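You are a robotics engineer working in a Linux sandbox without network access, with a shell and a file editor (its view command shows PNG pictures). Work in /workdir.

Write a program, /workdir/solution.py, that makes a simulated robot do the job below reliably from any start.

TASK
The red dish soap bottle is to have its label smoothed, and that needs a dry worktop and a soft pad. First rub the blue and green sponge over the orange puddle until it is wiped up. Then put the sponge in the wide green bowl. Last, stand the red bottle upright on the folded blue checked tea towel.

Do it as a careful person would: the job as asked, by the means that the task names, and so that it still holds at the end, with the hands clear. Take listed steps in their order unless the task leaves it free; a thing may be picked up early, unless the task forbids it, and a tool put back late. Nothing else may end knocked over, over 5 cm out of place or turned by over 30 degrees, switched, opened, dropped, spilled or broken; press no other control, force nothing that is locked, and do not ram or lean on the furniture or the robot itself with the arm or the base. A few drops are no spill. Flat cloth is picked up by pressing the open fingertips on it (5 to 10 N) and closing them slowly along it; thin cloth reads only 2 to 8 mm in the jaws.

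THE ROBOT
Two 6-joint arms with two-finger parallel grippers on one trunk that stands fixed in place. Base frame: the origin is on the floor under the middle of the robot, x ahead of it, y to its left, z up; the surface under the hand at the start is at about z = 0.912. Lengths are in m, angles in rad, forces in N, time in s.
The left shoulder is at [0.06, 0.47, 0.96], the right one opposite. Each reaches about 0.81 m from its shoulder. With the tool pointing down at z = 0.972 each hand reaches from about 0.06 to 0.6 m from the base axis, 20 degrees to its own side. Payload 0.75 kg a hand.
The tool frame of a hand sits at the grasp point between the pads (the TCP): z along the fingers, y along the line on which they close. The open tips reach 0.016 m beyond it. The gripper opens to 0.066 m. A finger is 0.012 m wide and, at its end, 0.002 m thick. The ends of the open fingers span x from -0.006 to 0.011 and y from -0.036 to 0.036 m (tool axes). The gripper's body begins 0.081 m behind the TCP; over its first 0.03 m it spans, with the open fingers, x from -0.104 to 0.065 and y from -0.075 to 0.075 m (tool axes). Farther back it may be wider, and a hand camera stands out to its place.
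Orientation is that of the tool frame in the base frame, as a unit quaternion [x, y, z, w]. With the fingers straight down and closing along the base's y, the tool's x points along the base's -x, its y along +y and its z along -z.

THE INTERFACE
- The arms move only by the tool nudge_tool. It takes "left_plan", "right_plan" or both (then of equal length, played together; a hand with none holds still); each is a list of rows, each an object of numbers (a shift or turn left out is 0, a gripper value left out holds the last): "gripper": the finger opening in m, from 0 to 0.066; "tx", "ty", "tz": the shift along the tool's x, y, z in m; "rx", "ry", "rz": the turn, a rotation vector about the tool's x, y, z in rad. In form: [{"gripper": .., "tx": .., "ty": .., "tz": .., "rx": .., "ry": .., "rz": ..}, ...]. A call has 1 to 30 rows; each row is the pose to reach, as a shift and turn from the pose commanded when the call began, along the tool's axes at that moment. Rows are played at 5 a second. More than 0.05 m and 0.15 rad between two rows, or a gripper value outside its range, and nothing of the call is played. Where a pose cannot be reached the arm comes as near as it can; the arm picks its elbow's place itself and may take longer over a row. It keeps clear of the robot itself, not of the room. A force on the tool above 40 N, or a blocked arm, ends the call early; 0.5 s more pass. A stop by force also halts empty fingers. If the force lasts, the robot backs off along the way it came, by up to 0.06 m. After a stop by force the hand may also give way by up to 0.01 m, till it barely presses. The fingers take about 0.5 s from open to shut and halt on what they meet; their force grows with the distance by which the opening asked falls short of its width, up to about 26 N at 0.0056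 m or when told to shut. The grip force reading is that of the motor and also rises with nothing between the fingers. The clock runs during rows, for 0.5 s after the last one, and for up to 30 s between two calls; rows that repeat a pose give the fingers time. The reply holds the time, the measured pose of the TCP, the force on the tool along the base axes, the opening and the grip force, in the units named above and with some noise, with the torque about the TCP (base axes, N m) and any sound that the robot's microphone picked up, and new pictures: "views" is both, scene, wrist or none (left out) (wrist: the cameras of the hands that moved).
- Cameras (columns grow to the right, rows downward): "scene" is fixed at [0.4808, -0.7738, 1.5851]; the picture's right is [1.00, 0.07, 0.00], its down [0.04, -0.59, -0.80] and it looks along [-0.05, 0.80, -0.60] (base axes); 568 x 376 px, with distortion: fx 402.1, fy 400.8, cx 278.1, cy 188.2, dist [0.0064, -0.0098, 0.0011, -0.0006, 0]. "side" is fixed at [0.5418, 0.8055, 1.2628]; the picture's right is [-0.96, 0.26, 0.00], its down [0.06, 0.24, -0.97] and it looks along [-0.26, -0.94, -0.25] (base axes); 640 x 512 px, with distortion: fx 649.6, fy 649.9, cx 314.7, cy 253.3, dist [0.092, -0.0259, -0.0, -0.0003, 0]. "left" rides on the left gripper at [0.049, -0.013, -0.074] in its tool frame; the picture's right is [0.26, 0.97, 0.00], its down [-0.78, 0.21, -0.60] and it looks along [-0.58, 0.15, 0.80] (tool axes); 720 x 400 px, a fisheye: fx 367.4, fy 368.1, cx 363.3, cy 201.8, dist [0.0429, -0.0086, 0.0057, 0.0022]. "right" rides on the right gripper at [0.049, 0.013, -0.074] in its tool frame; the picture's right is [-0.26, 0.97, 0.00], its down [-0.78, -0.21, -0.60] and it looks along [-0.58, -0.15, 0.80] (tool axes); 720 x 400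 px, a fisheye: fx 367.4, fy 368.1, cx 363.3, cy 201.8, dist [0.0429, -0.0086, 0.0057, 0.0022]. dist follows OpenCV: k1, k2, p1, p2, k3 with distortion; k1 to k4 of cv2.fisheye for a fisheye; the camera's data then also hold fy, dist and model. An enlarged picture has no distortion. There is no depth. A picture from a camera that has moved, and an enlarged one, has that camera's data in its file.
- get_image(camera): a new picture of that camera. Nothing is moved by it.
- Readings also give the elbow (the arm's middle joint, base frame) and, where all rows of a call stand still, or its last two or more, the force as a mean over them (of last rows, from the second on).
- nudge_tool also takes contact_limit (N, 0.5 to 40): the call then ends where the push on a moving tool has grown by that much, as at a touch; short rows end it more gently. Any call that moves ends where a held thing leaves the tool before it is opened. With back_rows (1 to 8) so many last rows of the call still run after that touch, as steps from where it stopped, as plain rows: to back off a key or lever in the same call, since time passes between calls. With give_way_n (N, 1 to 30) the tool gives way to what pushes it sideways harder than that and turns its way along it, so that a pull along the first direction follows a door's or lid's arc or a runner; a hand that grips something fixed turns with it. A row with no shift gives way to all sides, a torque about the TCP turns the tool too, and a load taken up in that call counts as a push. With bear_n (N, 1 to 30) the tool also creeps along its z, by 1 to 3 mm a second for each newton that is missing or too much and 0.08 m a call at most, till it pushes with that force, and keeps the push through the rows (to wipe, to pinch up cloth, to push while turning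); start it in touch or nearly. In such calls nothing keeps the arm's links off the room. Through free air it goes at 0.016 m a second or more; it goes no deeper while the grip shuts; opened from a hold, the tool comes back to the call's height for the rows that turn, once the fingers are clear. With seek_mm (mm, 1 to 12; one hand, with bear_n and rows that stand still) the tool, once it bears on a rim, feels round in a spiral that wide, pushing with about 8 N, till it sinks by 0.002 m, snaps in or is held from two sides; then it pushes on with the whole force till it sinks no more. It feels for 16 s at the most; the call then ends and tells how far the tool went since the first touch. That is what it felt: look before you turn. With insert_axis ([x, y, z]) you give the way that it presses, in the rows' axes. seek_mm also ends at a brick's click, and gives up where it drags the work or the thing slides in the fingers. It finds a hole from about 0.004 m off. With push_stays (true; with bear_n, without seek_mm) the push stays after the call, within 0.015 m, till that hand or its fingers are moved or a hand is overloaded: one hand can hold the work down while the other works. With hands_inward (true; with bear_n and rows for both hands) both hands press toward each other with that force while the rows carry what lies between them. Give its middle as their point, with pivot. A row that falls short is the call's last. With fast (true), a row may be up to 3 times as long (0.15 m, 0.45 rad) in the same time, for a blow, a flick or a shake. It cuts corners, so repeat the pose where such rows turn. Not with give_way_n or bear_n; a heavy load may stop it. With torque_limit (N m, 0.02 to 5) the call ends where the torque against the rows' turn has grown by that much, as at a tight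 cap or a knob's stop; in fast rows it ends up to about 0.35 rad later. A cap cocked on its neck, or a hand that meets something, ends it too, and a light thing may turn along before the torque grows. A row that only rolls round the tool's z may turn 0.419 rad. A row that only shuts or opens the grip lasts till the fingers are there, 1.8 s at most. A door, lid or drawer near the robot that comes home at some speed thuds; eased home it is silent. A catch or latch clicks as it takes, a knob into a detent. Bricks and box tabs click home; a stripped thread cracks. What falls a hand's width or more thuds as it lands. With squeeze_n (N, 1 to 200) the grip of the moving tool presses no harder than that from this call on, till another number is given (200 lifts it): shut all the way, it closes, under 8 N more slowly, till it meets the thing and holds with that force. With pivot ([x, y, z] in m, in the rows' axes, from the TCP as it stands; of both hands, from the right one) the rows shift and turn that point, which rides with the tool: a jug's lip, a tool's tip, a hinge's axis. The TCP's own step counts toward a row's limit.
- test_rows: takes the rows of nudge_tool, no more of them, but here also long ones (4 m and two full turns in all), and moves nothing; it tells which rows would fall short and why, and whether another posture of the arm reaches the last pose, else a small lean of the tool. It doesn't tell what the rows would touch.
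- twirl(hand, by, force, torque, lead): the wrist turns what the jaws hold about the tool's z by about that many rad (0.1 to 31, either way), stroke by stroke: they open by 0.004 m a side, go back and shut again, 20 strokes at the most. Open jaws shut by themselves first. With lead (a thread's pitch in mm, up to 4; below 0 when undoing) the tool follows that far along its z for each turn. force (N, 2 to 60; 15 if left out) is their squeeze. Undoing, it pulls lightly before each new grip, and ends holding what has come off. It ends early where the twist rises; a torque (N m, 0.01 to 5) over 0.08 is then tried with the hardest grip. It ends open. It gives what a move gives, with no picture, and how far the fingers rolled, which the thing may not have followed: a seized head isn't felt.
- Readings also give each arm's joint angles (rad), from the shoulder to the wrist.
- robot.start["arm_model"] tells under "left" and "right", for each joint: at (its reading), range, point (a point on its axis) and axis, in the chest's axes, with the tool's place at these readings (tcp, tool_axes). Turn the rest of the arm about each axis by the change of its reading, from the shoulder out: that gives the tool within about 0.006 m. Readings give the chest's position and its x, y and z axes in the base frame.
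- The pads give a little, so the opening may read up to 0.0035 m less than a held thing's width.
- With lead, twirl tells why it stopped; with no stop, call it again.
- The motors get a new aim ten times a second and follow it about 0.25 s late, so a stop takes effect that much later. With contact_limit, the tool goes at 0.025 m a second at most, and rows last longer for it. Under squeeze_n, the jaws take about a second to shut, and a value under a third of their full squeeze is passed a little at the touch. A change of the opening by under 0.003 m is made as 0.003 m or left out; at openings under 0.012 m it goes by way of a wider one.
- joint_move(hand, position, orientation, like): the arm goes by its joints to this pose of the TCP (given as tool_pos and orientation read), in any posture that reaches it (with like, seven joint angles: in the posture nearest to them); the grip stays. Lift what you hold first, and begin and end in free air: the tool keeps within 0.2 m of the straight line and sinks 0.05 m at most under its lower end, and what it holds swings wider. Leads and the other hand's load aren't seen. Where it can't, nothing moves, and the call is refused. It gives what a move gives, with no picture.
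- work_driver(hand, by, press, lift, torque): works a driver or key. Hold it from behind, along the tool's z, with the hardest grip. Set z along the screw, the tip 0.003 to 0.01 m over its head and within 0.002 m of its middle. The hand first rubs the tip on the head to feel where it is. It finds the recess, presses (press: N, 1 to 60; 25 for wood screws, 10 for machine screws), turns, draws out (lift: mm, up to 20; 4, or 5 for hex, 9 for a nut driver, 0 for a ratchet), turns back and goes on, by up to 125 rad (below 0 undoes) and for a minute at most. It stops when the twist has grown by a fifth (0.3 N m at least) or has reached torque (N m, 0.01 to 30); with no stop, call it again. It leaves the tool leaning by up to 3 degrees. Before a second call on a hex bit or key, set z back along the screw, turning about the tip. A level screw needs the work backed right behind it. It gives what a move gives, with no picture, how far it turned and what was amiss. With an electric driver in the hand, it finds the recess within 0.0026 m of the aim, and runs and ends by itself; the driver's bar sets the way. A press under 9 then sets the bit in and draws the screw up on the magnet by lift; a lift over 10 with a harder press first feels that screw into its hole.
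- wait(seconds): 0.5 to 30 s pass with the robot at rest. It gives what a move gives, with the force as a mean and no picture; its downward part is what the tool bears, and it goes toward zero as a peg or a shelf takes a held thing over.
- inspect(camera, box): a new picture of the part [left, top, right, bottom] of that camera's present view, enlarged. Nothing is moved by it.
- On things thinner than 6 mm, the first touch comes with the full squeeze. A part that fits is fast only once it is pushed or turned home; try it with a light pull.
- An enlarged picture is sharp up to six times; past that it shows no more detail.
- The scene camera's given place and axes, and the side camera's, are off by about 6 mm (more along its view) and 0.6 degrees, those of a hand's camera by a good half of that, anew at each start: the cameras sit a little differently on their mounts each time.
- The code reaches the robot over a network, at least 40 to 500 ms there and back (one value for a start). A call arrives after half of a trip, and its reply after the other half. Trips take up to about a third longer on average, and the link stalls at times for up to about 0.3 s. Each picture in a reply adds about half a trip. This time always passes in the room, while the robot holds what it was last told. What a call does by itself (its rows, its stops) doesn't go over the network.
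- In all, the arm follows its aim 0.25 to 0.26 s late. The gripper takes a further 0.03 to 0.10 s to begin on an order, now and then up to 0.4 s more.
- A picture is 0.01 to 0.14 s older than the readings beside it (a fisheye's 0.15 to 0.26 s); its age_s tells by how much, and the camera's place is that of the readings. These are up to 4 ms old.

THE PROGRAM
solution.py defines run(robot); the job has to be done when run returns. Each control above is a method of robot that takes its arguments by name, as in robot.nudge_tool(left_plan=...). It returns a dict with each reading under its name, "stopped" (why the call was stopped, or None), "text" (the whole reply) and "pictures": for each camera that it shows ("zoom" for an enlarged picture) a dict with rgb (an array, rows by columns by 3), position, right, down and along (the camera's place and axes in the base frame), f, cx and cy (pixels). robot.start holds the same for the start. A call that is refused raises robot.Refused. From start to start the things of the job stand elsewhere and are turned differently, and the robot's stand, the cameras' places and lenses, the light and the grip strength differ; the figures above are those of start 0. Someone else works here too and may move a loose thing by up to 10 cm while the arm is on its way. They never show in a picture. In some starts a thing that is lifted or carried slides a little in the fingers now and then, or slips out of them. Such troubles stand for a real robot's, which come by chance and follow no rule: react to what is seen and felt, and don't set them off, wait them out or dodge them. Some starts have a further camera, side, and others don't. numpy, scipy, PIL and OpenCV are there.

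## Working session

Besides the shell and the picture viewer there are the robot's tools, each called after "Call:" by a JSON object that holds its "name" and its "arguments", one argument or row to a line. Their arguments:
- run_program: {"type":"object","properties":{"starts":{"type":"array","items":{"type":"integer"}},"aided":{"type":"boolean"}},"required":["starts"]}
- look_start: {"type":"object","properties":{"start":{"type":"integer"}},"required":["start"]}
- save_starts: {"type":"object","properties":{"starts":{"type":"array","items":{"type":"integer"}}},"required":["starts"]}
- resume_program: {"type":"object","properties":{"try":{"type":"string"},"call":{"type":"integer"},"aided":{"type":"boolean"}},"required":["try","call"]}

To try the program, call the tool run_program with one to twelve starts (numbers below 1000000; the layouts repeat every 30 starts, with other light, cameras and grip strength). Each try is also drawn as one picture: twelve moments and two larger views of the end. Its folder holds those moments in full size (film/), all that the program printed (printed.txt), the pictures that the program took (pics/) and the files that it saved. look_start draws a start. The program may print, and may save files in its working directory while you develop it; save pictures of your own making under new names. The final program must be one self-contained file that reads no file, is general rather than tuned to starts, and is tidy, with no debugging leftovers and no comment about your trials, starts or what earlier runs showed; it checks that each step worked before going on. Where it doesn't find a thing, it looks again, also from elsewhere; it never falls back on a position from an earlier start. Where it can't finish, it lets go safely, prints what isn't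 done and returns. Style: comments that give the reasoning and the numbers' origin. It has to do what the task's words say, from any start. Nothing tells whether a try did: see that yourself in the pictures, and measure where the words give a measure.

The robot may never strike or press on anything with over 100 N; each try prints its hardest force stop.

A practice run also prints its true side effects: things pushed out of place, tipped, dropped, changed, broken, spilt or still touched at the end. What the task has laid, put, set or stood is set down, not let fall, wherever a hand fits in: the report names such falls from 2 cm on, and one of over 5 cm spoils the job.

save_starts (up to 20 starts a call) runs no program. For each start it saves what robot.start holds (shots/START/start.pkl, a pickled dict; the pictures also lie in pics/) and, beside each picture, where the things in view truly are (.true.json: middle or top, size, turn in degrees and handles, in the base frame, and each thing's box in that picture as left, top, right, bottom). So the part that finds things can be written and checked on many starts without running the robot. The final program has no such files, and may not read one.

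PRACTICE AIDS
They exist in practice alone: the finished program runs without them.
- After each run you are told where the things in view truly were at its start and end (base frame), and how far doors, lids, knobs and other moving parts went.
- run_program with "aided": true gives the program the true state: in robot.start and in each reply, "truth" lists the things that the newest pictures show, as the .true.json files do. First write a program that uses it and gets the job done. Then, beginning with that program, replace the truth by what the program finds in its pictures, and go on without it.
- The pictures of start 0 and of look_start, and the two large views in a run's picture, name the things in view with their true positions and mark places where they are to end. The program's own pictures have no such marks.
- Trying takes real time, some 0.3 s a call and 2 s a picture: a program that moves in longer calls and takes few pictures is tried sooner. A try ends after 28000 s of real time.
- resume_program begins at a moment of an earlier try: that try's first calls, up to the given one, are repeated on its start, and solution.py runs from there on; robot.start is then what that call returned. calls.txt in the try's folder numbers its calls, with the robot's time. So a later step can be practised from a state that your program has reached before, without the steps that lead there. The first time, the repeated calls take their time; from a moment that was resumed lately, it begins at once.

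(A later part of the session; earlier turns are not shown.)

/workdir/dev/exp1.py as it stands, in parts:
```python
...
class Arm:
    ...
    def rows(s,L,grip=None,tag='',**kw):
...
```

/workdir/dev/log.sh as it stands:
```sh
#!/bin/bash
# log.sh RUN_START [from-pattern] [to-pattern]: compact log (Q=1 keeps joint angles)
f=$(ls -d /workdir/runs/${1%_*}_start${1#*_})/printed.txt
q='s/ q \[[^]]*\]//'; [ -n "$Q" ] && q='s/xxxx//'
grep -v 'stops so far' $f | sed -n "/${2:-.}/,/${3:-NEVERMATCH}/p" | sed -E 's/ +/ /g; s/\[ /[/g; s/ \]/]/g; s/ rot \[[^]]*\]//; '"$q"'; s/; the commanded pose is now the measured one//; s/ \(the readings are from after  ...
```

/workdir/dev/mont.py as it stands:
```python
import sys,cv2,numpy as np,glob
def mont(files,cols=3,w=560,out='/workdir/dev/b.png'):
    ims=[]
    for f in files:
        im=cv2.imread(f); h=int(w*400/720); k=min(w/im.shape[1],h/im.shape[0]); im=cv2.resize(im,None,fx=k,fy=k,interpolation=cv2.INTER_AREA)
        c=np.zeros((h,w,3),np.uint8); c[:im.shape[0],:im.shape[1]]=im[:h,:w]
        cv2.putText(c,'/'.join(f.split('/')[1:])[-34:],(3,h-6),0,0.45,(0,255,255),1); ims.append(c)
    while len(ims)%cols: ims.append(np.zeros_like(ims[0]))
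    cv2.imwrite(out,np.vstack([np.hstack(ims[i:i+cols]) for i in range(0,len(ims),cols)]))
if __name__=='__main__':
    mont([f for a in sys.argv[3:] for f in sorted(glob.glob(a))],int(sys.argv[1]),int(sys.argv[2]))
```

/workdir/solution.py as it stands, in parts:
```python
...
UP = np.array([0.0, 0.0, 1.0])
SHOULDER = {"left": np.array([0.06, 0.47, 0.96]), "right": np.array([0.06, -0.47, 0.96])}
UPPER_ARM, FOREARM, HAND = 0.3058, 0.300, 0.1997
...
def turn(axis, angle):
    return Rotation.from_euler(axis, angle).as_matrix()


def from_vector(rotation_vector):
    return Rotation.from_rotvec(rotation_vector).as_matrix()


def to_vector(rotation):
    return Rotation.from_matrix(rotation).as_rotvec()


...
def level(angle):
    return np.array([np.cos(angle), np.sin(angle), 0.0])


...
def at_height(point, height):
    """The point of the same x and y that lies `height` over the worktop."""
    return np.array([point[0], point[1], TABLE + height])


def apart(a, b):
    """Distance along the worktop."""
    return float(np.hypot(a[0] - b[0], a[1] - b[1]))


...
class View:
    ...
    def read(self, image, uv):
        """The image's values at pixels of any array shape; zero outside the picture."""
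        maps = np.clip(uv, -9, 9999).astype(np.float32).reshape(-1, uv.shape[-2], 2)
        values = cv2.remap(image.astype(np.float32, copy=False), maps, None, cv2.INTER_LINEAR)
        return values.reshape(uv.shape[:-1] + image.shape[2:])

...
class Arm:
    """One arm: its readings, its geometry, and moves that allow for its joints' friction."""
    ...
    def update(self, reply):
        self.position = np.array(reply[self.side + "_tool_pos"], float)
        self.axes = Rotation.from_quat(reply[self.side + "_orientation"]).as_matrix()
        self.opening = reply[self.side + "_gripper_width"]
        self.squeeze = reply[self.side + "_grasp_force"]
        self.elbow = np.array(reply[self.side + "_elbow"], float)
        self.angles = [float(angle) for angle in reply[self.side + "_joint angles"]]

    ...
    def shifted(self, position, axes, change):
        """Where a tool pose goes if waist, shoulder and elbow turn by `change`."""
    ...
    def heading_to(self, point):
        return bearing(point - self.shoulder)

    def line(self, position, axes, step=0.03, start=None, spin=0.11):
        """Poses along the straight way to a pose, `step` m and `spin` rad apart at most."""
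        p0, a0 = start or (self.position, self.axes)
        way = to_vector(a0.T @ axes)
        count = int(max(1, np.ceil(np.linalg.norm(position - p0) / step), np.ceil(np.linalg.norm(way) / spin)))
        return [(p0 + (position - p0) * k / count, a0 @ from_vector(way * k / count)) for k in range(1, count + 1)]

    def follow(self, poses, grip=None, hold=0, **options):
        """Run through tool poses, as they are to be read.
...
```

```bash
cd /workdir && Q=1 W=230 dev/log.sh 011_6 "standing the" | head -48; ls runs/011_start3/*.jpg | head -20; python3 dev/mont.py 2 720 $(ls runs/011_start3/*bottle.jpg | head -2) $(ls runs/011_start6/*bottle.jpg | head -6)
```

```text
===== standing the bottle on the towel
bottle by scene [0.6441 0.0371 0.912] yaw -9.6 fit 0.76
towel by scene [0.526 0.272 0.912] yaw 84.0 fit 0.77
bowl by scene [0.6622 -0.1992 0.912] fit 1.00
 [107.9 l] p [0.526 0.12 1.115] err [0. -4.6 0.5] F [-11.5, 8.3, -3.3] w 0.0659 g 0.1 q [0.64 0.21 1.4 0.02 0.58 -0.01] 
bottle near [0.6376 0.0238 0.917] yaw -12.3 fit 0.93
bottle first [0.6392 0.0269 0.9172] yaw -9.1 lean [0.6 -1.] fit 0.99
 [110.6 l] p [0.5293 0.1092 1.1151] err [2. 0.7 -4.5] F [1.9, -1.2, 6.7] w 0.0659 g 0.1 q [0.66 0.22 1.81 0.02 -0.48 -0.04] {'swing': 1}
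 [112.1 l] p [0.5439 0.0949 1.111] err [0.8 -1.3 -8.6] F [-11.5, 9.8, -2.3] w 0.0659 g 0.1 q [0.66 0.28 1.73 -0.01 -0.47 -0.02] 
bottle 0.12 miss [-6.8 -3.4 10.3] [0.6356 0.0186 0.9189] yaw -15.3 lean [-0.1 -2.] fit 0.89
 [114.1 l] p [0.571 0.062 1.1201] err [-1.3 -1.6 -1.2] F [-13.7, 10.9, -2.0] w 0.0659 g 0.0 q [0.67 0.41 1.52 -0.02 -0.42 -0.] 
bottle 0.075 miss [1.4 2.2 -0.] [0.6379 0.0187 0.9178] yaw -13.7 lean [-0.2 -2.5] fit 0.88
 [116.2 l] p [0.6041 0.0387 1.1194] err [0.3 -0.6 -0.7] F [-16.6, 10.8, -1.9] w 0.0659 g 0.0 q [0.67 0.55 1.3 -0.01 -0.35 -0.02] 
bottle 0.035 miss [-0.5 1.7 -0.5] [0.6372 0.0192 0.9166] yaw -16.0 lean [-0.4 -2.4] fit 0.81
 [118.2 l] p [0.6318 0.0194 1.1188] err [0.7 0.7 -0.1] F [-18.7, 14.1, -2.3] w 0.0659 g 0.1 q [0.67 0.67 1.08 -0.02 -0.25 0.] 
bottle 0.0 miss [-0.2 0.1 -0.8] [0.6396 0.0189 0.9158] yaw -6.9 lean [-0.7 -2.9] fit 0.67
 [120.6 l] p [0.6323 0.0188 1.1191] err [0.5 -0.6 0.3] F [-15.3, 11.8, -0.2] w 0.0266 g 26.9 q [0.67 0.68 1.07 -0.01 -0.24 -0.02] 
 [122.7 l] p [0.6287 0.0217 1.1191] err [5.5 -4.3 -33.] F [21.2, -17.5, -4.6] w 0.0266 g 27.5 q [0.67 0.65 1.09 -0. -0.18 -0.02] 
TEXT time: 122.7 | left_tool_pos: [0.6287, 0.0217, 1.1191] | left_orientation: [0.237, 0.658, -0.227, 0.678] | left_wrist_force: [21.2, -17.5, -4.6] | left_mean force: [21.38, -17.93, -4.57] | left_moment: [-0.38, -0.4, 0.01] | le
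 [124.8 l] p [0.6288 0.0228 1.1219] err [5.6 -3.2 -30.2] F [19.3, -13.7, -16.7] w 0.0266 g 27.0 q [0.67 0.64 1.09 0.03 -0.18 -0.06] 
TEXT time: 124.8 | left_tool_pos: [0.6288, 0.0228, 1.1219] | left_orientation: [0.237, 0.658, -0.222, 0.68] | left_wrist_force: [19.3, -13.7, -16.7] | left_mean force: [18.24, -13.04, -17.43] | left_moment: [-0.01, -0.1, 0.01] | l
 [126.2 l] p [0.628 0.0223 1.1219] err [4.8 -3.7 -30.2] F [-3.3, 1.5, -2.9] w 0.0266 g 26.8 q [0.67 0.64 1.09 -0.03 -0.18 -0.01] stopped in row 4: FORCE at 40 N 
Setback: the left arm was stopped (stopped in row 4: FORCE at 40 N).
 [127.7 l] p [0.6287 0.0221 1.1246] err [0.7 -0.2 -7.5] F [-12.4, 10.8, -10.6] w 0.0266 g 27.2 q [0.67 0.64 1.07 -0.01 -0.15 -0.01] 
 [130.4 l] p [0.6271 0.0232 1.1193] err [-1.6 1.1 -5.3] F [3.2, -1.9, 3.5] w 0.0266 g 26.6 q [0.67 0.64 1.11 -0.01 -0.23 -0.01] {'bear_n': 5}
 [132.3 l] p [0.6271 0.0234 1.1198] err [0. 0.2 0.5] F [6.3, -4.0, 5.3] w 0.0655 g 0.1 q [0.67 0.64 1.11 -0. -0.24 -0.02] 
 [134.6 l] p [0.5747 0.0634 1.1032] err [2. -2.8 -27.] F [14.9, -13.4, -1.8] w 0.0655 g 0.0 q [0.67 0.42 1.52 -0. -0.37 -0.02] 
 [136.6 l] p [0.5745 0.0632 1.0925] err [-0.2 -0.2 -10.7] F [-17.1, 12.5, -6.8] w 0.0655 g 0.2 q [0.67 0.49 1.03 -0. 0.67 0.] {'swing': 1}
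 [140.3 l] p [0.2489 0.2329 1.1573] err [5.4 0.2 -4.7] F [8.9, -9.2, 7.3] w 0.0655 g 0.1 q [0.9 -0.23 1.49 0. 1.74 -0.02] 
bottle by scene [0.6416 0.0387 0.912] yaw -6.1 fit 0.79
towel by scene [0.526 0.276 0.912] yaw 84.0 fit 0.74
bowl by scene [0.6623 -0.1992 0.912] fit 1.00
 [144.6 l] p [0.5187 0.126 1.1127] err [-4.8 -0.3 -1.8] F [-12.9, 9.2, -5.5] w 0.0655 g 0.0 q [0.65 0.18 1.44 -0.01 0.57 0.01] 
bottle near [0.635 0.026 0.9174] yaw -12.5 fit 0.90
bottle first [0.6368 0.0285 0.9175] yaw -9.4 lean [0.4 -1.2] fit 0.98
 [147.3 l] p [0.5263 0.112 1.116] err [2. 0.9 -4.] F [1.8, -0.6, 6.6] w 0.0655 g 0.1 q [0.66 0.2 1.82 0. -0.48 -0.02] {'swing': 1}
 [149.0 l] p [0.541 0.0963 1.1102] err [0.9 -2.5 -9.8] F [-9.7, 9.9, 0.2] w 0.0655 g 0.1 q [0.66 0.28 1.74 -0. -0.48 -0.02] 
bottle 0.12 miss [-7.5 -2. 10.3] [0.6304 0.0228 0.9181] yaw -15.2 lean [0.3 -1.5] fit 0.89
 [151.1 l] p [0.5693 0.0669 1.1231] err [0.5 0.5 2.6] F [-12.4, 12.2, -1.9] w 0.0655 g 0.1 q [0.67 0.39 1.54 -0. -0.41 -0.02] 
bottle 0.075 miss [0.4 -0.3 -3.3] [0.6317 0.0217 0.9174] yaw -6.8 lean [-0.1 -1.6] fit 0.88
 [153.2 l] p [0.6007 0.0401 1.1166] err [-0.4 -1.7 -3.2] F [-15.4, 10.8, -1.3] w 0.0655 g 0.0 q [0.67 0.53 1.32 -0.02 -0.33 0.] 
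bottle 0.035 miss [0.5 2.2 1.8] [0.6337 0.021 0.916] yaw -16.6 lean [-0.4 -2.1] fit 0.80
 [155.2 l] p [0.6291 0.0206 1.1203] err [0.5 -0. 1.9] F [-18.8, 12.9, -2.7] w 0.0655 g 0.2 q [0.67 0.66 1.09 -0.01 -0.25 -0.] 
bottle 0.0 miss [0.2 0.6 -2.2] [0.6369 0.0217 0.9158] yaw -15.5 lean [-0.4 -2.8] fit 0.65
 [156.8 l] p [0.6303 0.0227 1.1142] err [1. 1.5 -3.9] F [2.2, -1.4, 5.9] w 0.0655 g 0.0 q [0.66 0.66 1.11 0. -0.26 -0.03] 
bottle 0.0 miss [-1.3 -1.4 3.6] [0.6359 0.0211 0.9156] yaw -13.5 lean [-0.6 -2.6] fit 0.66
 [158.5 l] p [0.6284 0.0202 1.1173] err [-0.6 -1.1 -0.5] F [-14.2, 12.0, -1.3] w 0.0655 g 0.1 q [0.67 0.66 1.1 -0.01 -0.27 -0.02] 
bottle 0.0 miss [0.6 1.1 0.9] [0.6386 0.0204 0.916] yaw -4.9 lean [-0.8 -3.4] fit 0.68
runs/011_start3/dbg_01_puddle.jpg
runs/011_start3/dbg_02_sponge.jpg
runs/011_start3/dbg_03_sponge.jpg
runs/011_start3/dbg_04_sponge.jpg
runs/011_start3/dbg_05_sponge.jpg
runs/011_start3/dbg_06_sponge.jpg
runs/011_start3/dbg_07_dirt.jpg
runs/011_start3/dbg_08_dirt.jpg
runs/011_start3/dbg_09_dirt.jpg
runs/011_start3/dbg_10_inbowl.jpg
runs/011_start3/dbg_11_bottle.jpg
runs/011_start3/dbg_12_bottle.jpg
runs/011_start3/dbg_13_bottle.jpg
runs/011_start3/dbg_14_bottle.jpg
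runs/011_start3/dbg_15_bottle.jpg
runs/011_start3/dbg_16_bottle.jpg
runs/011_start3/dbg_17_bottle.jpg
runs/011_start3/dbg_18_bottle.jpg
runs/011_start3/dbg_19_bottle.jpg
runs/011_start3/dbg_20_bottle.jpg
```

View /workdir/dev/b.png

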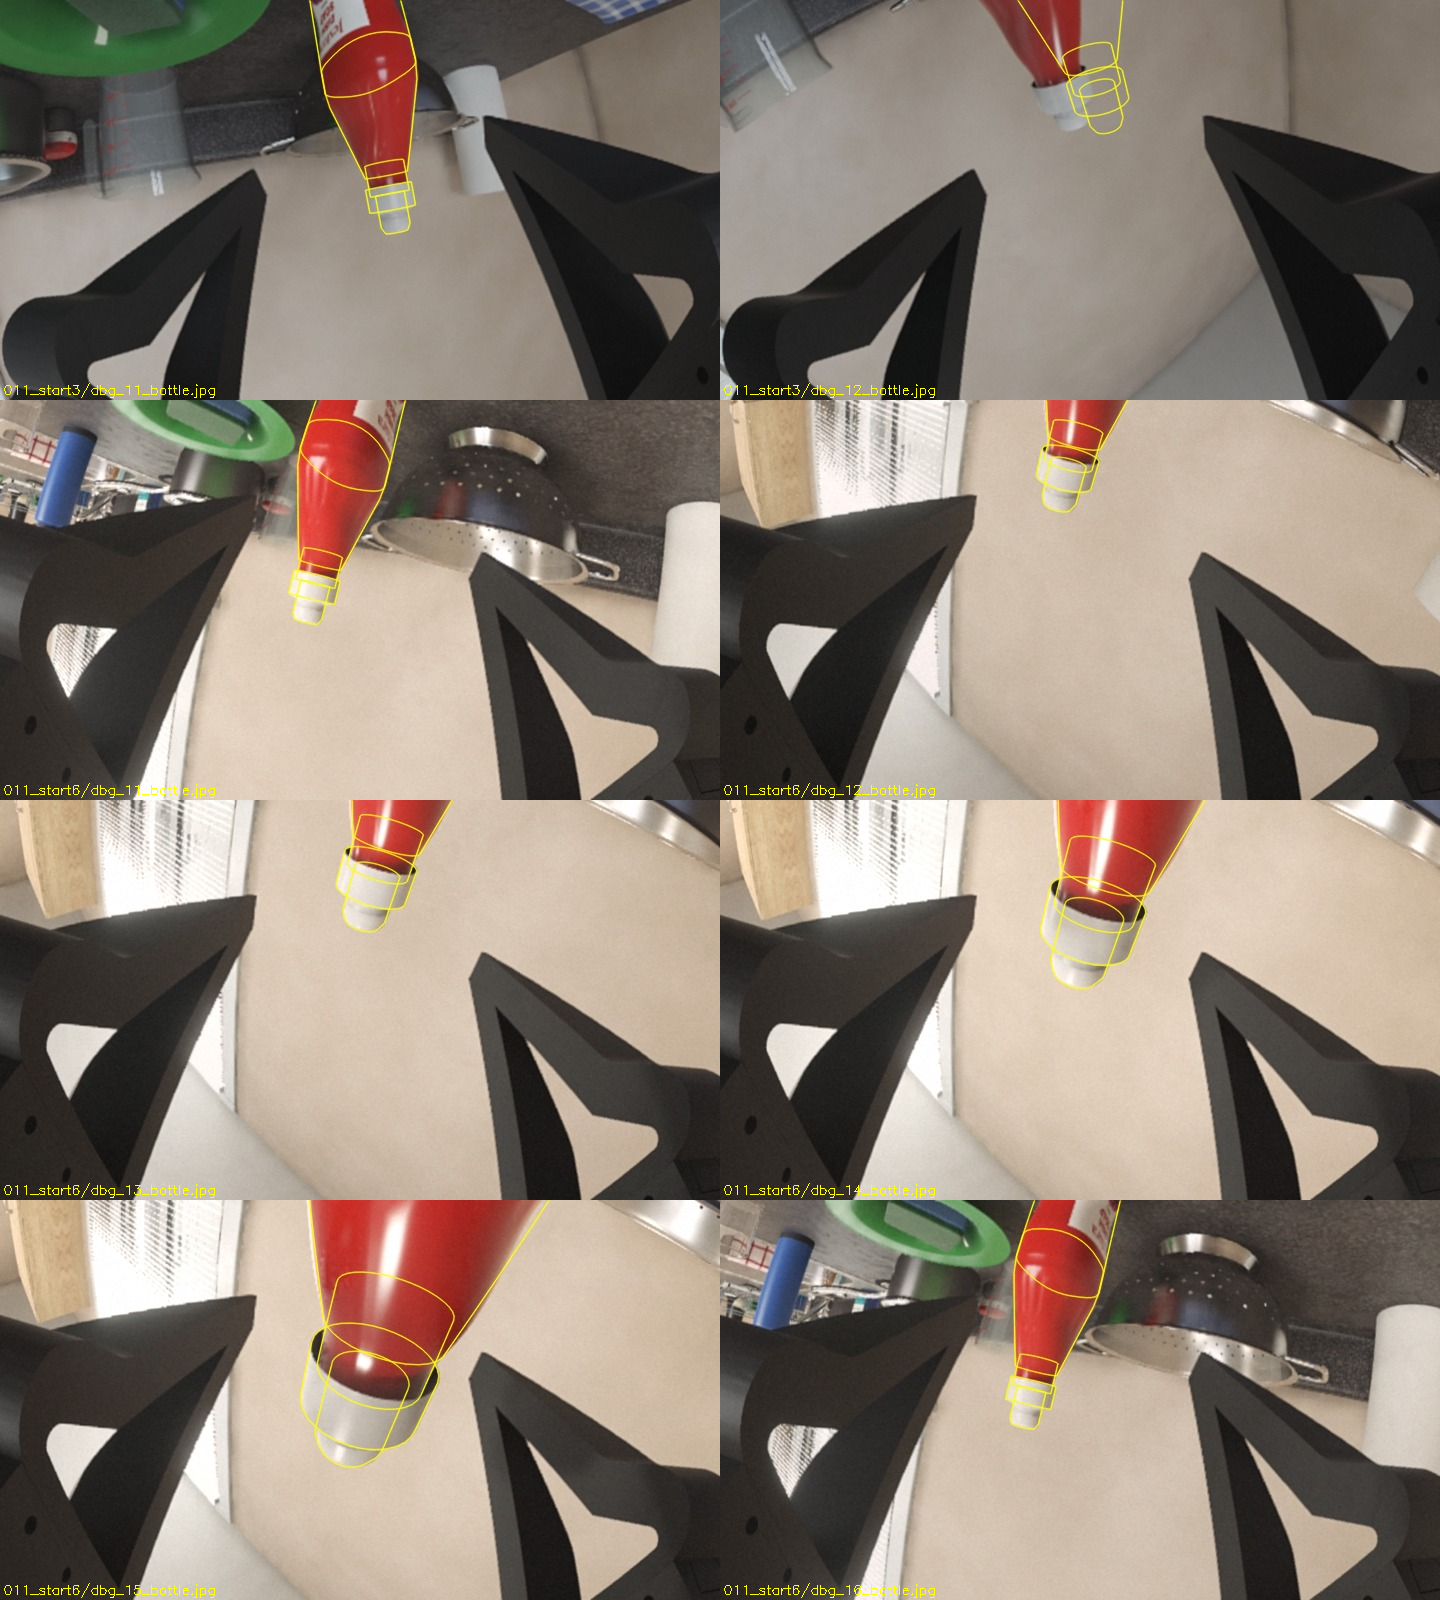

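```bash
cd /workdir && grep -n " 120.6 \| 122.7 " runs/011_start6/calls.txt; cat > dev/exp6.py <<'EOF'


def bare_arm(robot, side):
    arm = Arm.__new__(Arm); arm.robot, arm.side, arm.shoulder, arm.lag = robot, side, SHOULDER[side], np.zeros(3)
    arm.update(robot.start); return arm


class Probe:
    def __init__(self, robot, side, lag):
        self.arm = arm = bare_arm(robot, side); self.robot = robot
        self.cmd = arm.shifted(arm.position, arm.axes, np.array(lag)); self.q0 = np.array(arm.angles)[[0, 1, 3, 5]]; self.c = np.r_[lag, 0.0]
    def step(self, d, n=2, hold=1):
        arm = self.arm; d = np.array(d, float); rows = []; p0, a0 = self.cmd
        for k in list(range(1, n + 1)) + [n] * hold:
            p, a = arm.shifted(p0, a0, d[:3] * k / n)
            a2 = from_vector(level(arm.heading_to(p) + np.pi / 2) * d[3] * k / n) @ a; p = p + HAND * (a2 - a)[:, 2]; a = a2
            rows.append(dict(zip(("tx", "ty", "tz", "rx", "ry", "rz"), map(float, [*(p - p0) @ a0, *to_vector(a0.T @ a)]))))
        r = self.robot.nudge_tool(**{arm.side + '_plan': rows}); arm.update(r); self.cmd = (p, a); self.c += d
        q = (np.array(arm.angles)[[0, 1, 3, 5]] - self.q0) * [-1 if arm.side == 'left' else 1, 1, 1, 1]
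        if r['stopped']: self.cmd = (arm.position, arm.axes); self.c = q.copy()
        F = np.array(r[arm.side + '_wrist_force']); h = level(arm.heading_to(arm.position))
        print(f"d {d} moved {(q * 1000).round()} lag {((self.c - q) * 1000).round()} D {apart(arm.position, arm.shoulder):.4f} z {arm.position[2]:.4f} Fr {F @ h:.1f} Fz {F[2]:.1f} M {np.array(r[arm.side + '_moment']) @ np.cross(UP, h):.2f} w {arm.opening} {(r['stopped'] or '')[:20]}")
        return r


def run(robot):
    p = Probe(robot, 'left', [0, 0.011, -0.0085])
    p.step([0, -0.022, 0, -0.01])
    for k in range(7): p.step([0, -0.008, -0.006, -0.008])
    r = robot.get_image(camera='side'); print([t for t in r['truth'] if 'squeeze' in t['name']])
    print('shoulder only')
    for k in range(3): p.step([0, -0.012, 0, 0])
    print('shoulder relaxed')
    for k in range(2): p.step([0, 0.01, 0, 0])
    print('elbow down')
    for k in range(5): p.step([0, 0, 0.012, 0])
    print('shoulder up')
    for k in range(5): p.step([0, -0.01, 0, 0])
    r = robot.get_image(camera='side'); print([t for t in r['truth'] if 'squeeze' in t['name']])
EOF
cat dev/src/[a-d]_*.py dev/src/z_debug.py dev/exp6.py > solution.py
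```

```text
78:78 120.6 s nudge_tool
79:79 122.7 s nudge_tool
```

Call:
{"name": "resume_program", "arguments": {
  "try": "011_start6",
  "call": 78,
  "aided": true
}}

```text
start 6: the program ran to its end; ended at 151 s after 25 calls; force stops 1, the hardest at 40 N; side effects: spare soap is still touched; picture: runs/012_start6/film.png
truly, at the start (base frame, m): block sponge middle [0.488, -0.197, 0.928]; pasta bowl middle [0.65, -0.2, 0.934], turned -90.0 degrees; dish soap squeeze bottle middle [0.638, 0.029, 1.024], turned 169.0 degrees; tea towel middle [0.518, 0.25, 0.915], its own corners [[0.393, 0.092, 0.913], [0.398, 0.093, 0.915], [0.397, 0.1, 0.916], [0.397, 0.105, 0.918]], 26% lying open; dishwasher program dial middle [0.335, -0.395, 0.795], turned to 0.0 degrees (shut 0.0, open 240.0)
truly, at the end (base frame, m): block sponge middle [0.662, -0.204, 0.939]; pasta bowl middle [0.654, -0.204, 0.934], turned -97.0 degrees; dish soap squeeze bottle middle [0.64, 0.03, 1.031], turned 170.0 degrees; tea towel middle [0.518, 0.25, 0.915], its own corners [[0.393, 0.092, 0.913], [0.398, 0.093, 0.915], [0.397, 0.1, 0.916], [0.397, 0.105, 0.918]], 26% lying open; colander middle [0.84, 0.08, 0.974], turned -80.0 degrees; measuring jug middle [0.89, -0.22, 0.984], turned -60.0 degrees; top left unit drawer middle [0.606, 0.17, 0.776], slid to 0.0 (shut 0.0, open 0.6); dishwasher program dial middle [0.335, -0.395, 0.795], turned to 0.0 degrees (shut 0.0, open 240.0); tumbler middle [0.49, -0.54, 0.958], turned -90.0 degrees; kitchen roll middle [0.93, 0.36, 1.027], turned -90.0 degrees
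truly, parts that move: dishwasher program dial turns from 0 (shut) to 240 (open) degrees: 0 at the start, 0 to 0 on the way, 0 at the end; top left unit drawer slides from 0 (shut) to 600 (open) mm: 0 at the start, 0 to 0 on the way, 0 at the end; second left unit drawer slides from 0 (shut) to 600 (open) mm: 0 at the start, 0 to 0 on the way, 0 at the end; dial turns from 0 (shut) to 355 (open) degrees: 0 at the start, 0 to 0 on the way, 0 at the end
 
d [ 0.    -0.008 -0.006 -0.008] moved [ -0.  -3. -28. -53.] lag [  0. -64. -22. -13.] D 0.7278 z 1.1448 Fr 23.5 Fz -11.3 M 0.54 w 0.0266 
[{'name': 'dish soap squeeze bottle', 'centre': [0.645, 0.026, 1.05], 'size': [0.078, 0.05, 0.225], 'yaw': 170.0, 'tilt': 5, 'foot_top_z': [0.935, 1.166]}]
shoulder only
d [ 0.    -0.012  0.     0.   ] moved [ -0.  -3. -32. -60.] lag [  0. -76. -18.  -6.] D 0.7275 z 1.1492 Fr 13.0 Fz -16.1 M 0.17 w 0.0266 
d [ 0.    -0.012  0.     0.   ] moved [ -0.  -5. -33. -60.] lag [  0. -86. -17.  -6.] D 0.7273 z 1.1503 Fr 26.0 Fz -16.3 M -0.04 w 0.0266 
d [ 0.    -0.012  0.     0.   ] moved [ -0.  -5. -33. -58.] lag [  0. -98. -17.  -8.] D 0.7270 z 1.1510 Fr 28.0 Fz -18.9 M -0.37 w 0.0266 
shoulder relaxed
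d [0.   0.01 0.   0.  ] moved [ -0.  -7. -35. -63.] lag [  0. -86. -15.  -3.] D 0.7269 z 1.1535 Fr 28.8 Fz -13.0 M 0.56 w 0.0266 
d [0.   0.01 0.   0.  ] moved [ -0.  -8. -35. -63.] lag [  0. -75. -15.  -3.] D 0.7264 z 1.1542 Fr 25.0 Fz -11.7 M 0.29 w 0.0266 
elbow down
d [0.    0.    0.012 0.   ] moved [ -0.  -8. -32. -58.] lag [0. 0. 0. 0.] D 0.7265 z 1.1519 Fr -3.9 Fz -2.9 M -0.37 w 0.0266 stopped in row 3 (le
d [0.    0.    0.012 0.   ] moved [ -0.  -8. -23. -58.] lag [0. 0. 3. 0.] D 0.7266 z 1.1471 Fr 3.4 Fz -0.4 M 0.02 w 0.0266 
d [0.    0.    0.012 0.   ] moved [ -0.  -7. -16. -58.] lag [ 0. -1.  8.  0.] D 0.7266 z 1.1432 Fr 0.4 Fz -0.8 M -0.42 w 0.0266 
d [0.    0.    0.012 0.   ] moved [ -0.  -7.  -4. -56.] lag [ 0. -1.  8. -2.] D 0.7266 z 1.1362 Fr 2.2 Fz 1.0 M 0.05 w 0.0266 
d [0.    0.    0.012 0.   ] moved [ -0.  -5.   9. -56.] lag [ 0. -3.  7. -2.] D 0.7265 z 1.1295 Fr 1.8 Fz 0.0 M -0.13 w 0.0266 
shoulder up
d [ 0.   -0.01  0.    0.  ] moved [ -0.  -5.  14. -53.] lag [  0. -13.   2.  -5.] D 0.7264 z 1.1256 Fr 11.0 Fz -1.2 M 0.06 w 0.0266 
d [ 0.   -0.01  0.    0.  ] moved [ -0.  -5.  16. -53.] lag [  0. -23.  -0.  -5.] D 0.7263 z 1.1252 Fr 3.8 Fz -5.1 M 0.20 w 0.0266 
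d [ 0.   -0.01  0.    0.  ] moved [ -0.  -5.  16. -53.] lag [  0. -33.  -0.  -5.] D 0.7262 z 1.1250 Fr 16.3 Fz -6.1 M -0.19 w 0.0266 
d [ 0.   -0.01  0.    0.  ] moved [ -0.  -5.  17. -58.] lag [  0. -43.  -1.   0.] D 0.7262 z 1.1260 Fr 26.2 Fz -4.0 M 0.52 w 0.0266 
d [ 0.   -0.01  0.    0.  ] moved [ -0.  -7.  17. -54.] lag [  0. -51.  -1.  -4.] D 0.7262 z 1.1255 Fr 28.9 Fz -6.3 M 0.47 w 0.0266 
[{'name': 'dish soap squeeze bottle', 'centre': [0.64, 0.03, 1.031], 'size': [0.078, 0.05, 0.225], 'yaw': 170.0, 'tilt': 2, 'foot_top_z': [0.917, 1.145]}]
```

```bash
cd /workdir && head -9 runs/012_start6/printed.txt
```

```text
d [ 0.    -0.022  0.    -0.01 ] moved [-0.  0. -2.  1.] lag [  0. -11.  -6. -11.] D 0.7289 z 1.1191 Fr -12.0 Fz -4.3 M -0.41 w 0.0266 
d [ 0.    -0.008 -0.006 -0.008] moved [-0.  0. -2. -4.] lag [  0. -19. -12. -14.] D 0.7287 z 1.1203 Fr -6.7 Fz -5.1 M 0.24 w 0.0266 
d [ 0.    -0.008 -0.006 -0.008] moved [ -0.   0.  -4. -13.] lag [  0. -27. -16. -13.] D 0.7288 z 1.1227 Fr -6.4 Fz -8.5 M 0.02 w 0.0266 
d [ 0.    -0.008 -0.006 -0.008] moved [ -0.   0. -11. -20.] lag [  0. -35. -15. -14.] D 0.7286 z 1.1277 Fr -7.6 Fz -11.1 M -0.19 w 0.0266 
d [ 0.    -0.008 -0.006 -0.008] moved [ -0.   0. -16. -32.] lag [  0. -43. -16. -10.] D 0.7286 z 1.1331 Fr -2.2 Fz -9.9 M 0.52 w 0.0266 
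d [ 0.    -0.008 -0.006 -0.008] moved [ -0.  -1. -25. -34.] lag [  0. -50. -13. -16.] D 0.7285 z 1.1386 Fr -0.5 Fz -13.0 M 0.06 w 0.0266 
d [ 0.    -0.008 -0.006 -0.008] moved [ -0.  -1. -26. -46.] lag [  0. -58. -18. -12.] D 0.7282 z 1.1424 Fr 11.9 Fz -11.8 M 0.40 w 0.0266 
d [ 0.    -0.008 -0.006 -0.008] moved [ -0.  -3. -28. -53.] lag [  0. -64. -22. -13.] D 0.7278 z 1.1448 Fr 23.5 Fz -11.3 M 0.54 w 0.0266 
[{'name': 'dish soap squeeze bottle', 'centre': [0.645, 0.026, 1.05], 'size': [0.078, 0.05, 0.225], 'yaw': 170.0, 'tilt': 5, 'foot_top_z': [0.935, 1.166]}]
```

```bash
cd /workdir && grep -n " 135.0 " runs/011_start17/calls.txt; python3 - <<'EOF'
s=open('/workdir/dev/exp6.py').read(); s=s[:s.index('def run')]
open('/workdir/dev/probe.py','w').write(s)
open('/workdir/dev/exp7.py','w').write('''
def run(robot):
    arm = bare_arm(robot, 'left'); h = np.radians(-38)
    A = turn('z', h - arm.heading_to(arm.position)) @ arm.axes
    for D in (0.60, 0.63, 0.655, 0.68, 0.70):
        goal = at_height(arm.shoulder + D * level(h), 0.245)
        for _ in range(2): arm.follow(arm.line(goal, A, 0.012), hold=2)
        p = Probe.__new__(Probe); p.arm, p.robot = arm, robot; p.cmd = (arm.position, arm.axes); p.q0 = np.array(arm.angles)[[0, 1, 3, 5]]; p.c = np.zeros(4)
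        print('D', D)
        for k in range(4): p.step([0, -0.02, 0, 0], n=3, hold=2)
        p.step([0, 0.08, 0, 0], n=6, hold=2)
''')
EOF
cat dev/src/[a-d]_*.py dev/src/z_debug.py dev/probe.py dev/exp7.py > solution.py
```

```text
78:78 135.0 s nudge_tool
```

Call:
{"name": "resume_program", "arguments": {
  "try": "011_start17",
  "call": 78,
  "aided": true
}}

```text
start 17: the program ran to its end; ended at 201 s after 35 calls; force stops 1, the hardest at 40 N; side effects: spare soap is still touched; picture: runs/013_start17/film.png
truly, at the start (base frame, m): block sponge middle [0.34, -0.215, 0.928]; pasta bowl middle [0.55, -0.15, 0.934], turned -90.0 degrees; dish soap squeeze bottle middle [0.452, 0.037, 1.024], turned -91.0 degrees; tea towel middle [0.418, 0.3, 0.915], its own corners [[0.293, 0.142, 0.913], [0.298, 0.143, 0.915], [0.297, 0.15, 0.916], [0.297, 0.155, 0.918]], 26% lying open; tumbler middle [0.39, -0.49, 0.958], turned -90.0 degrees
truly, at the end (base frame, m): block sponge middle [0.551, -0.136, 0.942]; pasta bowl middle [0.55, -0.15, 0.934], turned -90.0 degrees; dish soap squeeze bottle middle [0.609, 0.04, 1.026], turned -81.0 degrees; tea towel middle [0.418, 0.3, 0.915], its own corners [[0.293, 0.142, 0.913], [0.298, 0.143, 0.915], [0.297, 0.15, 0.916], [0.297, 0.155, 0.918]], 26% lying open; colander middle [0.74, 0.13, 0.974], turned -80.0 degrees; measuring jug middle [0.79, -0.17, 0.984], turned -60.0 degrees; tumbler middle [0.39, -0.49, 0.958], turned -90.0 degrees; dishwasher program dial middle [0.235, -0.345, 0.795], turned to 0.0 degrees (shut 0.0, open 240.0); top left unit drawer middle [0.506, 0.22, 0.776], slid to 0.0 (shut 0.0, open 0.6); saucepan lid middle [0.753, -0.366, 1.027], turned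 -130.0 degrees; kitchen roll middle [0.83, 0.41, 1.027], turned -90.0 degrees
truly, parts that move: top left unit drawer slides from 0 (shut) to 600 (open) mm: 0 at the start, 0 to 0 on the way, 0 at the end; second left unit drawer slides from 0 (shut) to 600 (open) mm: 0 at the start, 0 to 0 on the way, 0 at the end; dial turns from 0 (shut) to 355 (open) degrees: 0 at the start, 0 to 0 on the way, 0 at the end; dishwasher program dial turns from 0 (shut) to 240 (open) degrees: 0 at the start, 0 to 0 on the way, 0 at the end
z 1.1477 Fr 26.3 Fz -5.6 M 0.43 w 0.0265 
d [ 0.   -0.02  0.    0.  ] moved [ -3. -35.   7.  -5.] lag [ 3. -5. -7.  5.] D 0.6520 z 1.1601 Fr 20.3 Fz -8.0 M 0.01 w 0.0265 
d [ 0.   -0.02  0.    0.  ] moved [ -3. -56.   7.  -2.] lag [ 3. -4. -7.  2.] D 0.6478 z 1.1728 Fr 20.3 Fz -6.7 M 0.11 w 0.0265 
d [ 0.   -0.02  0.    0.  ] moved [ -3. -75.   8.  -4.] lag [ 3. -5. -8.  4.] D 0.6434 z 1.1852 Fr 21.6 Fz -5.9 M 0.45 w 0.0265 
d [0.   0.08 0.   0.  ] moved [ -3. -47.   8.  -5.] lag [ 3. 47. -8.  5.] D 0.6495 z 1.1674 Fr -6.5 Fz -1.8 M 0.08 w 0.0265 
  [176.6 l] p [0.6014 0.049  1.1464] err [  5.6  -2.4 -10.6] rot [ 0.7  0.6 -0. ] F [-18.8, 14.1, -8.3] w 0.0265 g 29.7 q [ 0.66  0.48  1.28 -0.02 -0.22  0.01]  
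  [178.2 l] p [0.5988 0.0479 1.1351] err [  3.   -3.5 -21.9] rot [1.  1.8 0. ] F [22.0, -15.8, -3.4] w 0.0265 g 30.1 q [ 0.67  0.48  1.31  0.02 -0.23 -0.02]  
D 0.68
d [ 0.   -0.02  0.    0.  ] moved [ -0. -16.   2.   2.] lag [ 0. -4. -2. -2.] D 0.6816 z 1.1446 Fr 23.4 Fz -8.5 M -0.01 w 0.0265 
d [ 0.   -0.02  0.    0.  ] moved [ -0. -39.   5.  -2.] lag [ 0. -1. -5.  2.] D 0.6769 z 1.1595 Fr 23.8 Fz -4.8 M 0.44 w 0.0265 
d [ 0.   -0.02  0.    0.  ] moved [ -0. -58.   5.  -3.] lag [ 0. -2. -5.  3.] D 0.6730 z 1.1720 Fr 27.7 Fz -4.3 M 0.46 w 0.0265 
d [ 0.   -0.02  0.    0.  ] moved [ -0. -79.   7.  -2.] lag [ 0. -1. -7.  2.] D 0.6685 z 1.1855 Fr 24.9 Fz -4.2 M 0.35 w 0.0265 
d [0.   0.08 0.   0.  ] moved [ -0. -49.   7.  -7.] lag [ 0. 49. -7.  7.] D 0.6747 z 1.1666 Fr -10.1 Fz -2.5 M 0.26 w 0.0265 
  [189.6 l] p [0.6161 0.0361 1.1457] err [  4.5  -2.9 -11.3] rot [ 0.4  0.3 -0.2] F [-21.6, 14.9, -9.2] w 0.0265 g 29.9 q [ 0.66  0.56  1.16 -0.01 -0.18  0.01]  
  [191.2 l] p [0.616  0.0365 1.1375] err [  4.4  -2.5 -19.5] rot [1.2 1.5 0.1] F [20.2, -13.9, -5.2] w 0.0265 g 30.2 q [ 0.66  0.56  1.18 -0.   -0.17  0.  ]  
D 0.7
d [ 0.   -0.02  0.    0.  ] moved [-6. -2.  1.  5.] lag [  6. -18.  -1.  -5.] D 0.7048 z 1.1364 Fr 33.3 Fz -7.2 M 0.36 w 0.0265 
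d [ 0.   -0.02  0.    0.  ] moved [-6. -2.  3.  5.] lag [0. 0. 0. 0.] D 0.7045 z 1.1362 Fr 2.4 Fz -0.7 M -0.27 w 0.0265 stopped in row 4 (le
d [ 0.   -0.02  0.    0.  ] moved [-6. -2.  5. 14.] lag [  0. -20.  -2.  -9.] D 0.7046 z 1.1337 Fr 11.2 Fz -1.8 M 0.39 w 0.0265 
d [ 0.   -0.02  0.    0.  ] moved [-6. -2.  5. 16.] lag [  0. -40.  -2. -11.] D 0.7044 z 1.1335 Fr 18.3 Fz -5.7 M 0.32 w 0.0265 
d [0.   0.08 0.   0.  ] moved [-6. 26.  5.  9.] lag [ 0. 12. -2. -4.] D 0.7091 z 1.1136 Fr -6.3 Fz 2.5 M 0.57 w 0.0265
```

```bash
cd /workdir && cut -c1-170 runs/013_start17/printed.txt
```

```text
  [138.0 l] p [0.5295 0.1078 1.1818] err [-3.3  7.2 24.8] rot [-2.4 -1.6  0.3] F [-13.8, 10.9, -9.2] w 0.0265 g 30.1 q [ 0.66  0.16  1.7   0.   -0.38  0.01]  
  [139.8 l] p [0.532  0.0993 1.1568] err [-0.8 -1.3 -0.2] rot [ 0.1  0.  -0. ] F [-1.0, 1.6, -0.4] w 0.0265 g 29.6 q [ 0.67  0.19  1.7   0.02 -0.36 -0.02]  
D 0.6
d [ 0.   -0.02  0.    0.  ] moved [1. 0. 2. 5.] lag [ -1. -20.  -2.  -5.] D 0.6003 z 1.1545 Fr 8.6 Fz -2.3 M 0.14 w 0.0265 
d [ 0.   -0.02  0.    0.  ] moved [ 1. -2.  2.  7.] lag [ -1. -38.  -2.  -7.] D 0.5999 z 1.1544 Fr 15.5 Fz -4.2 M 0.45 w 0.0265 
d [ 0.   -0.02  0.    0.  ] moved [  1. -12.   3.  11.] lag [ -1. -48.  -3. -11.] D 0.5974 z 1.1602 Fr 17.2 Fz -8.0 M 0.17 w 0.0265 
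d [ 0.   -0.02  0.    0.  ] moved [  1. -33.   3.   5.] lag [ -1. -47.  -3.  -5.] D 0.5930 z 1.1732 Fr 20.5 Fz -5.3 M 0.36 w 0.0265 
d [0.   0.08 0.   0.  ] moved [1. 0. 5. 4.] lag [-1.  0. -5. -4.] D 0.5998 z 1.1534 Fr -8.0 Fz -3.2 M -0.45 w 0.0265 
  [151.1 l] p [0.5583 0.0822 1.159 ] err [1.9 0.1 2. ] rot [-0.1 -0.1 -0. ] F [-13.8, 8.5, -5.7] w 0.0265 g 30.0 q [ 0.66  0.29  1.55  0.   -0.32  0.  ]  
  [152.5 l] p [0.5563 0.0814 1.1529] err [-0.1 -0.7 -4.1] rot [0.3 0.4 0.2] F [10.9, -6.4, -1.4] w 0.0265 g 30.6 q [ 0.67  0.29  1.57  0.02 -0.32 -0.02]  
D 0.63
d [ 0.   -0.02  0.    0.  ] moved [-0.  0.  0. -2.] lag [  0. -20.   0.   2.] D 0.6301 z 1.1531 Fr 16.9 Fz -7.7 M -0.31 w 0.0265 
d [ 0.   -0.02  0.    0.  ] moved [ -1. -16.   2.  -4.] lag [  1. -24.  -2.   4.] D 0.6268 z 1.1626 Fr 20.4 Fz -6.6 M 0.13 w 0.0265 
d [ 0.   -0.02  0.    0.  ] moved [ -1. -39.   4.  -4.] lag [  1. -21.  -4.   4.] D 0.6221 z 1.1754 Fr 23.7 Fz -5.4 M 0.43 w 0.0265 
d [ 0.   -0.02  0.    0.  ] moved [ -1. -60.   6.  -4.] lag [  1. -20.  -6.   4.] D 0.6173 z 1.1879 Fr 20.1 Fz -7.5 M -0.18 w 0.0265 
d [0.   0.08 0.   0.  ] moved [ -1. -25.   6.  -7.] lag [ 1. 25. -6.  7.] D 0.6247 z 1.1673 Fr -8.0 Fz -2.8 M -0.05 w 0.0265 
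  [163.9 l] p [0.5824 0.0657 1.1472] err [ 6.3 -1.  -9.8] rot [0.5 0.8 0.3] F [-18.2, 11.7, -8.9] w 0.0265 g 30.2 q [ 0.66  0.39  1.42  0.02 -0.27 -0.01]  
  [165.3 l] p [0.5789 0.0637 1.1399] err [  2.8  -3.  -17.1] rot [ 0.9  1.2 -0. ] F [17.4, -14.5, -4.0] w 0.0265 g 30.1 q [ 0.66  0.39  1.44  0.01 -0.28 -0.01]  
D 0.655
d [ 0.   -0.02  0.    0.  ] moved [ -2. -16.   3.  -4.] lag [ 2. -4. -3.  4.] D 0.6561 z 1.1477 Fr 26.3 Fz -5.6 M 0.43 w 0.0265 
d [ 0.   -0.02  0.    0.  ] moved [ -3. -35.   7.  -5.] lag [ 3. -5. -7.  5.] D 0.6520 z 1.1601 Fr 20.3 Fz -8.0 M 0.01 w 0.0265 
d [ 0.   -0.02  0.    0.  ] moved [ -3. -56.   7.  -2.] lag [ 3. -4. -7.  2.] D 0.6478 z 1.1728 Fr 20.3 Fz -6.7 M 0.11 w 0.0265 
d [ 0.   -0.02  0.    0.  ] moved [ -3. -75.   8.  -4.] lag [ 3. -5. -8.  4.] D 0.6434 z 1.1852 Fr 21.6 Fz -5.9 M 0.45 w 0.0265 
d [0.   0.08 0.   0.  ] moved [ -3. -47.   8.  -5.] lag [ 3. 47. -8.  5.] D 0.6495 z 1.1674 Fr -6.5 Fz -1.8 M 0.08 w 0.0265 
  [176.6 l] p [0.6014 0.049  1.1464] err [  5.6  -2.4 -10.6] rot [ 0.7  0.6 -0. ] F [-18.8, 14.1, -8.3] w 0.0265 g 29.7 q [ 0.66  0.48  1.28 -0.02 -0.22  0.01]  
  [178.2 l] p [0.5988 0.0479 1.1351] err [  3.   -3.5 -21.9] rot [1.  1.8 0. ] F [22.0, -15.8, -3.4] w 0.0265 g 30.1 q [ 0.67  0.48  1.31  0.02 -0.23 -0.02]  
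D 0.68
d [ 0.   -0.02  0.    0.  ] moved [ -0. -16.   2.   2.] lag [ 0. -4. -2. -2.] D 0.6816 z 1.1446 Fr 23.4 Fz -8.5 M -0.01 w 0.0265 
d [ 0.   -0.02  0.    0.  ] moved [ -0. -39.   5.  -2.] lag [ 0. -1. -5.  2.] D 0.6769 z 1.1595 Fr 23.8 Fz -4.8 M 0.44 w 0.0265 
d [ 0.   -0.02  0.    0.  ] moved [ -0. -58.   5.  -3.] lag [ 0. -2. -5.  3.] D 0.6730 z 1.1720 Fr 27.7 Fz -4.3 M 0.46 w 0.0265 
d [ 0.   -0.02  0.    0.  ] moved [ -0. -79.   7.  -2.] lag [ 0. -1. -7.  2.] D 0.6685 z 1.1855 Fr 24.9 Fz -4.2 M 0.35 w 0.0265 
d [0.   0.08 0.   0.  ] moved [ -0. -49.   7.  -7.] lag [ 0. 49. -7.  7.] D 0.6747 z 1.1666 Fr -10.1 Fz -2.5 M 0.26 w 0.0265 
  [189.6 l] p [0.6161 0.0361 1.1457] err [  4.5  -2.9 -11.3] rot [ 0.4  0.3 -0.2] F [-21.6, 14.9, -9.2] w 0.0265 g 29.9 q [ 0.66  0.56  1.16 -0.01 -0.18  0.01]  
  [191.2 l] p [0.616  0.0365 1.1375] err [  4.4  -2.5 -19.5] rot [1.2 1.5 0.1] F [20.2, -13.9, -5.2] w 0.0265 g 30.2 q [ 0.66  0.56  1.18 -0.   -0.17  0.  ]  
D 0.7
d [ 0.   -0.02  0.    0.  ] moved [-6. -2.  1.  5.] lag [  6. -18.  -1.  -5.] D 0.7048 z 1.1364 Fr 33.3 Fz -7.2 M 0.36 w 0.0265 
d [ 0.   -0.02  0.    0.  ] moved [-6. -2.  3.  5.] lag [0. 0. 0. 0.] D 0.7045 z 1.1362 Fr 2.4 Fz -0.7 M -0.27 w 0.0265 stopped in row 4 (le
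d [ 0.   -0.02  0.    0.  ] moved [-6. -2.  5. 14.] lag [  0. -20.  -2.  -9.] D 0.7046 z 1.1337 Fr 11.2 Fz -1.8 M 0.39 w 0.0265 
d [ 0.   -0.02  0.    0.  ] moved [-6. -2.  5. 16.] lag [  0. -40.  -2. -11.] D 0.7044 z 1.1335 Fr 18.3 Fz -5.7 M 0.32 w 0.0265 
d [0.   0.08 0.   0.  ] moved [-6. 26.  5.  9.] lag [ 0. 12. -2. -4.] D 0.7091 z 1.1136 Fr -6.3 Fz 2.5 M 0.57 w 0.0265 
```

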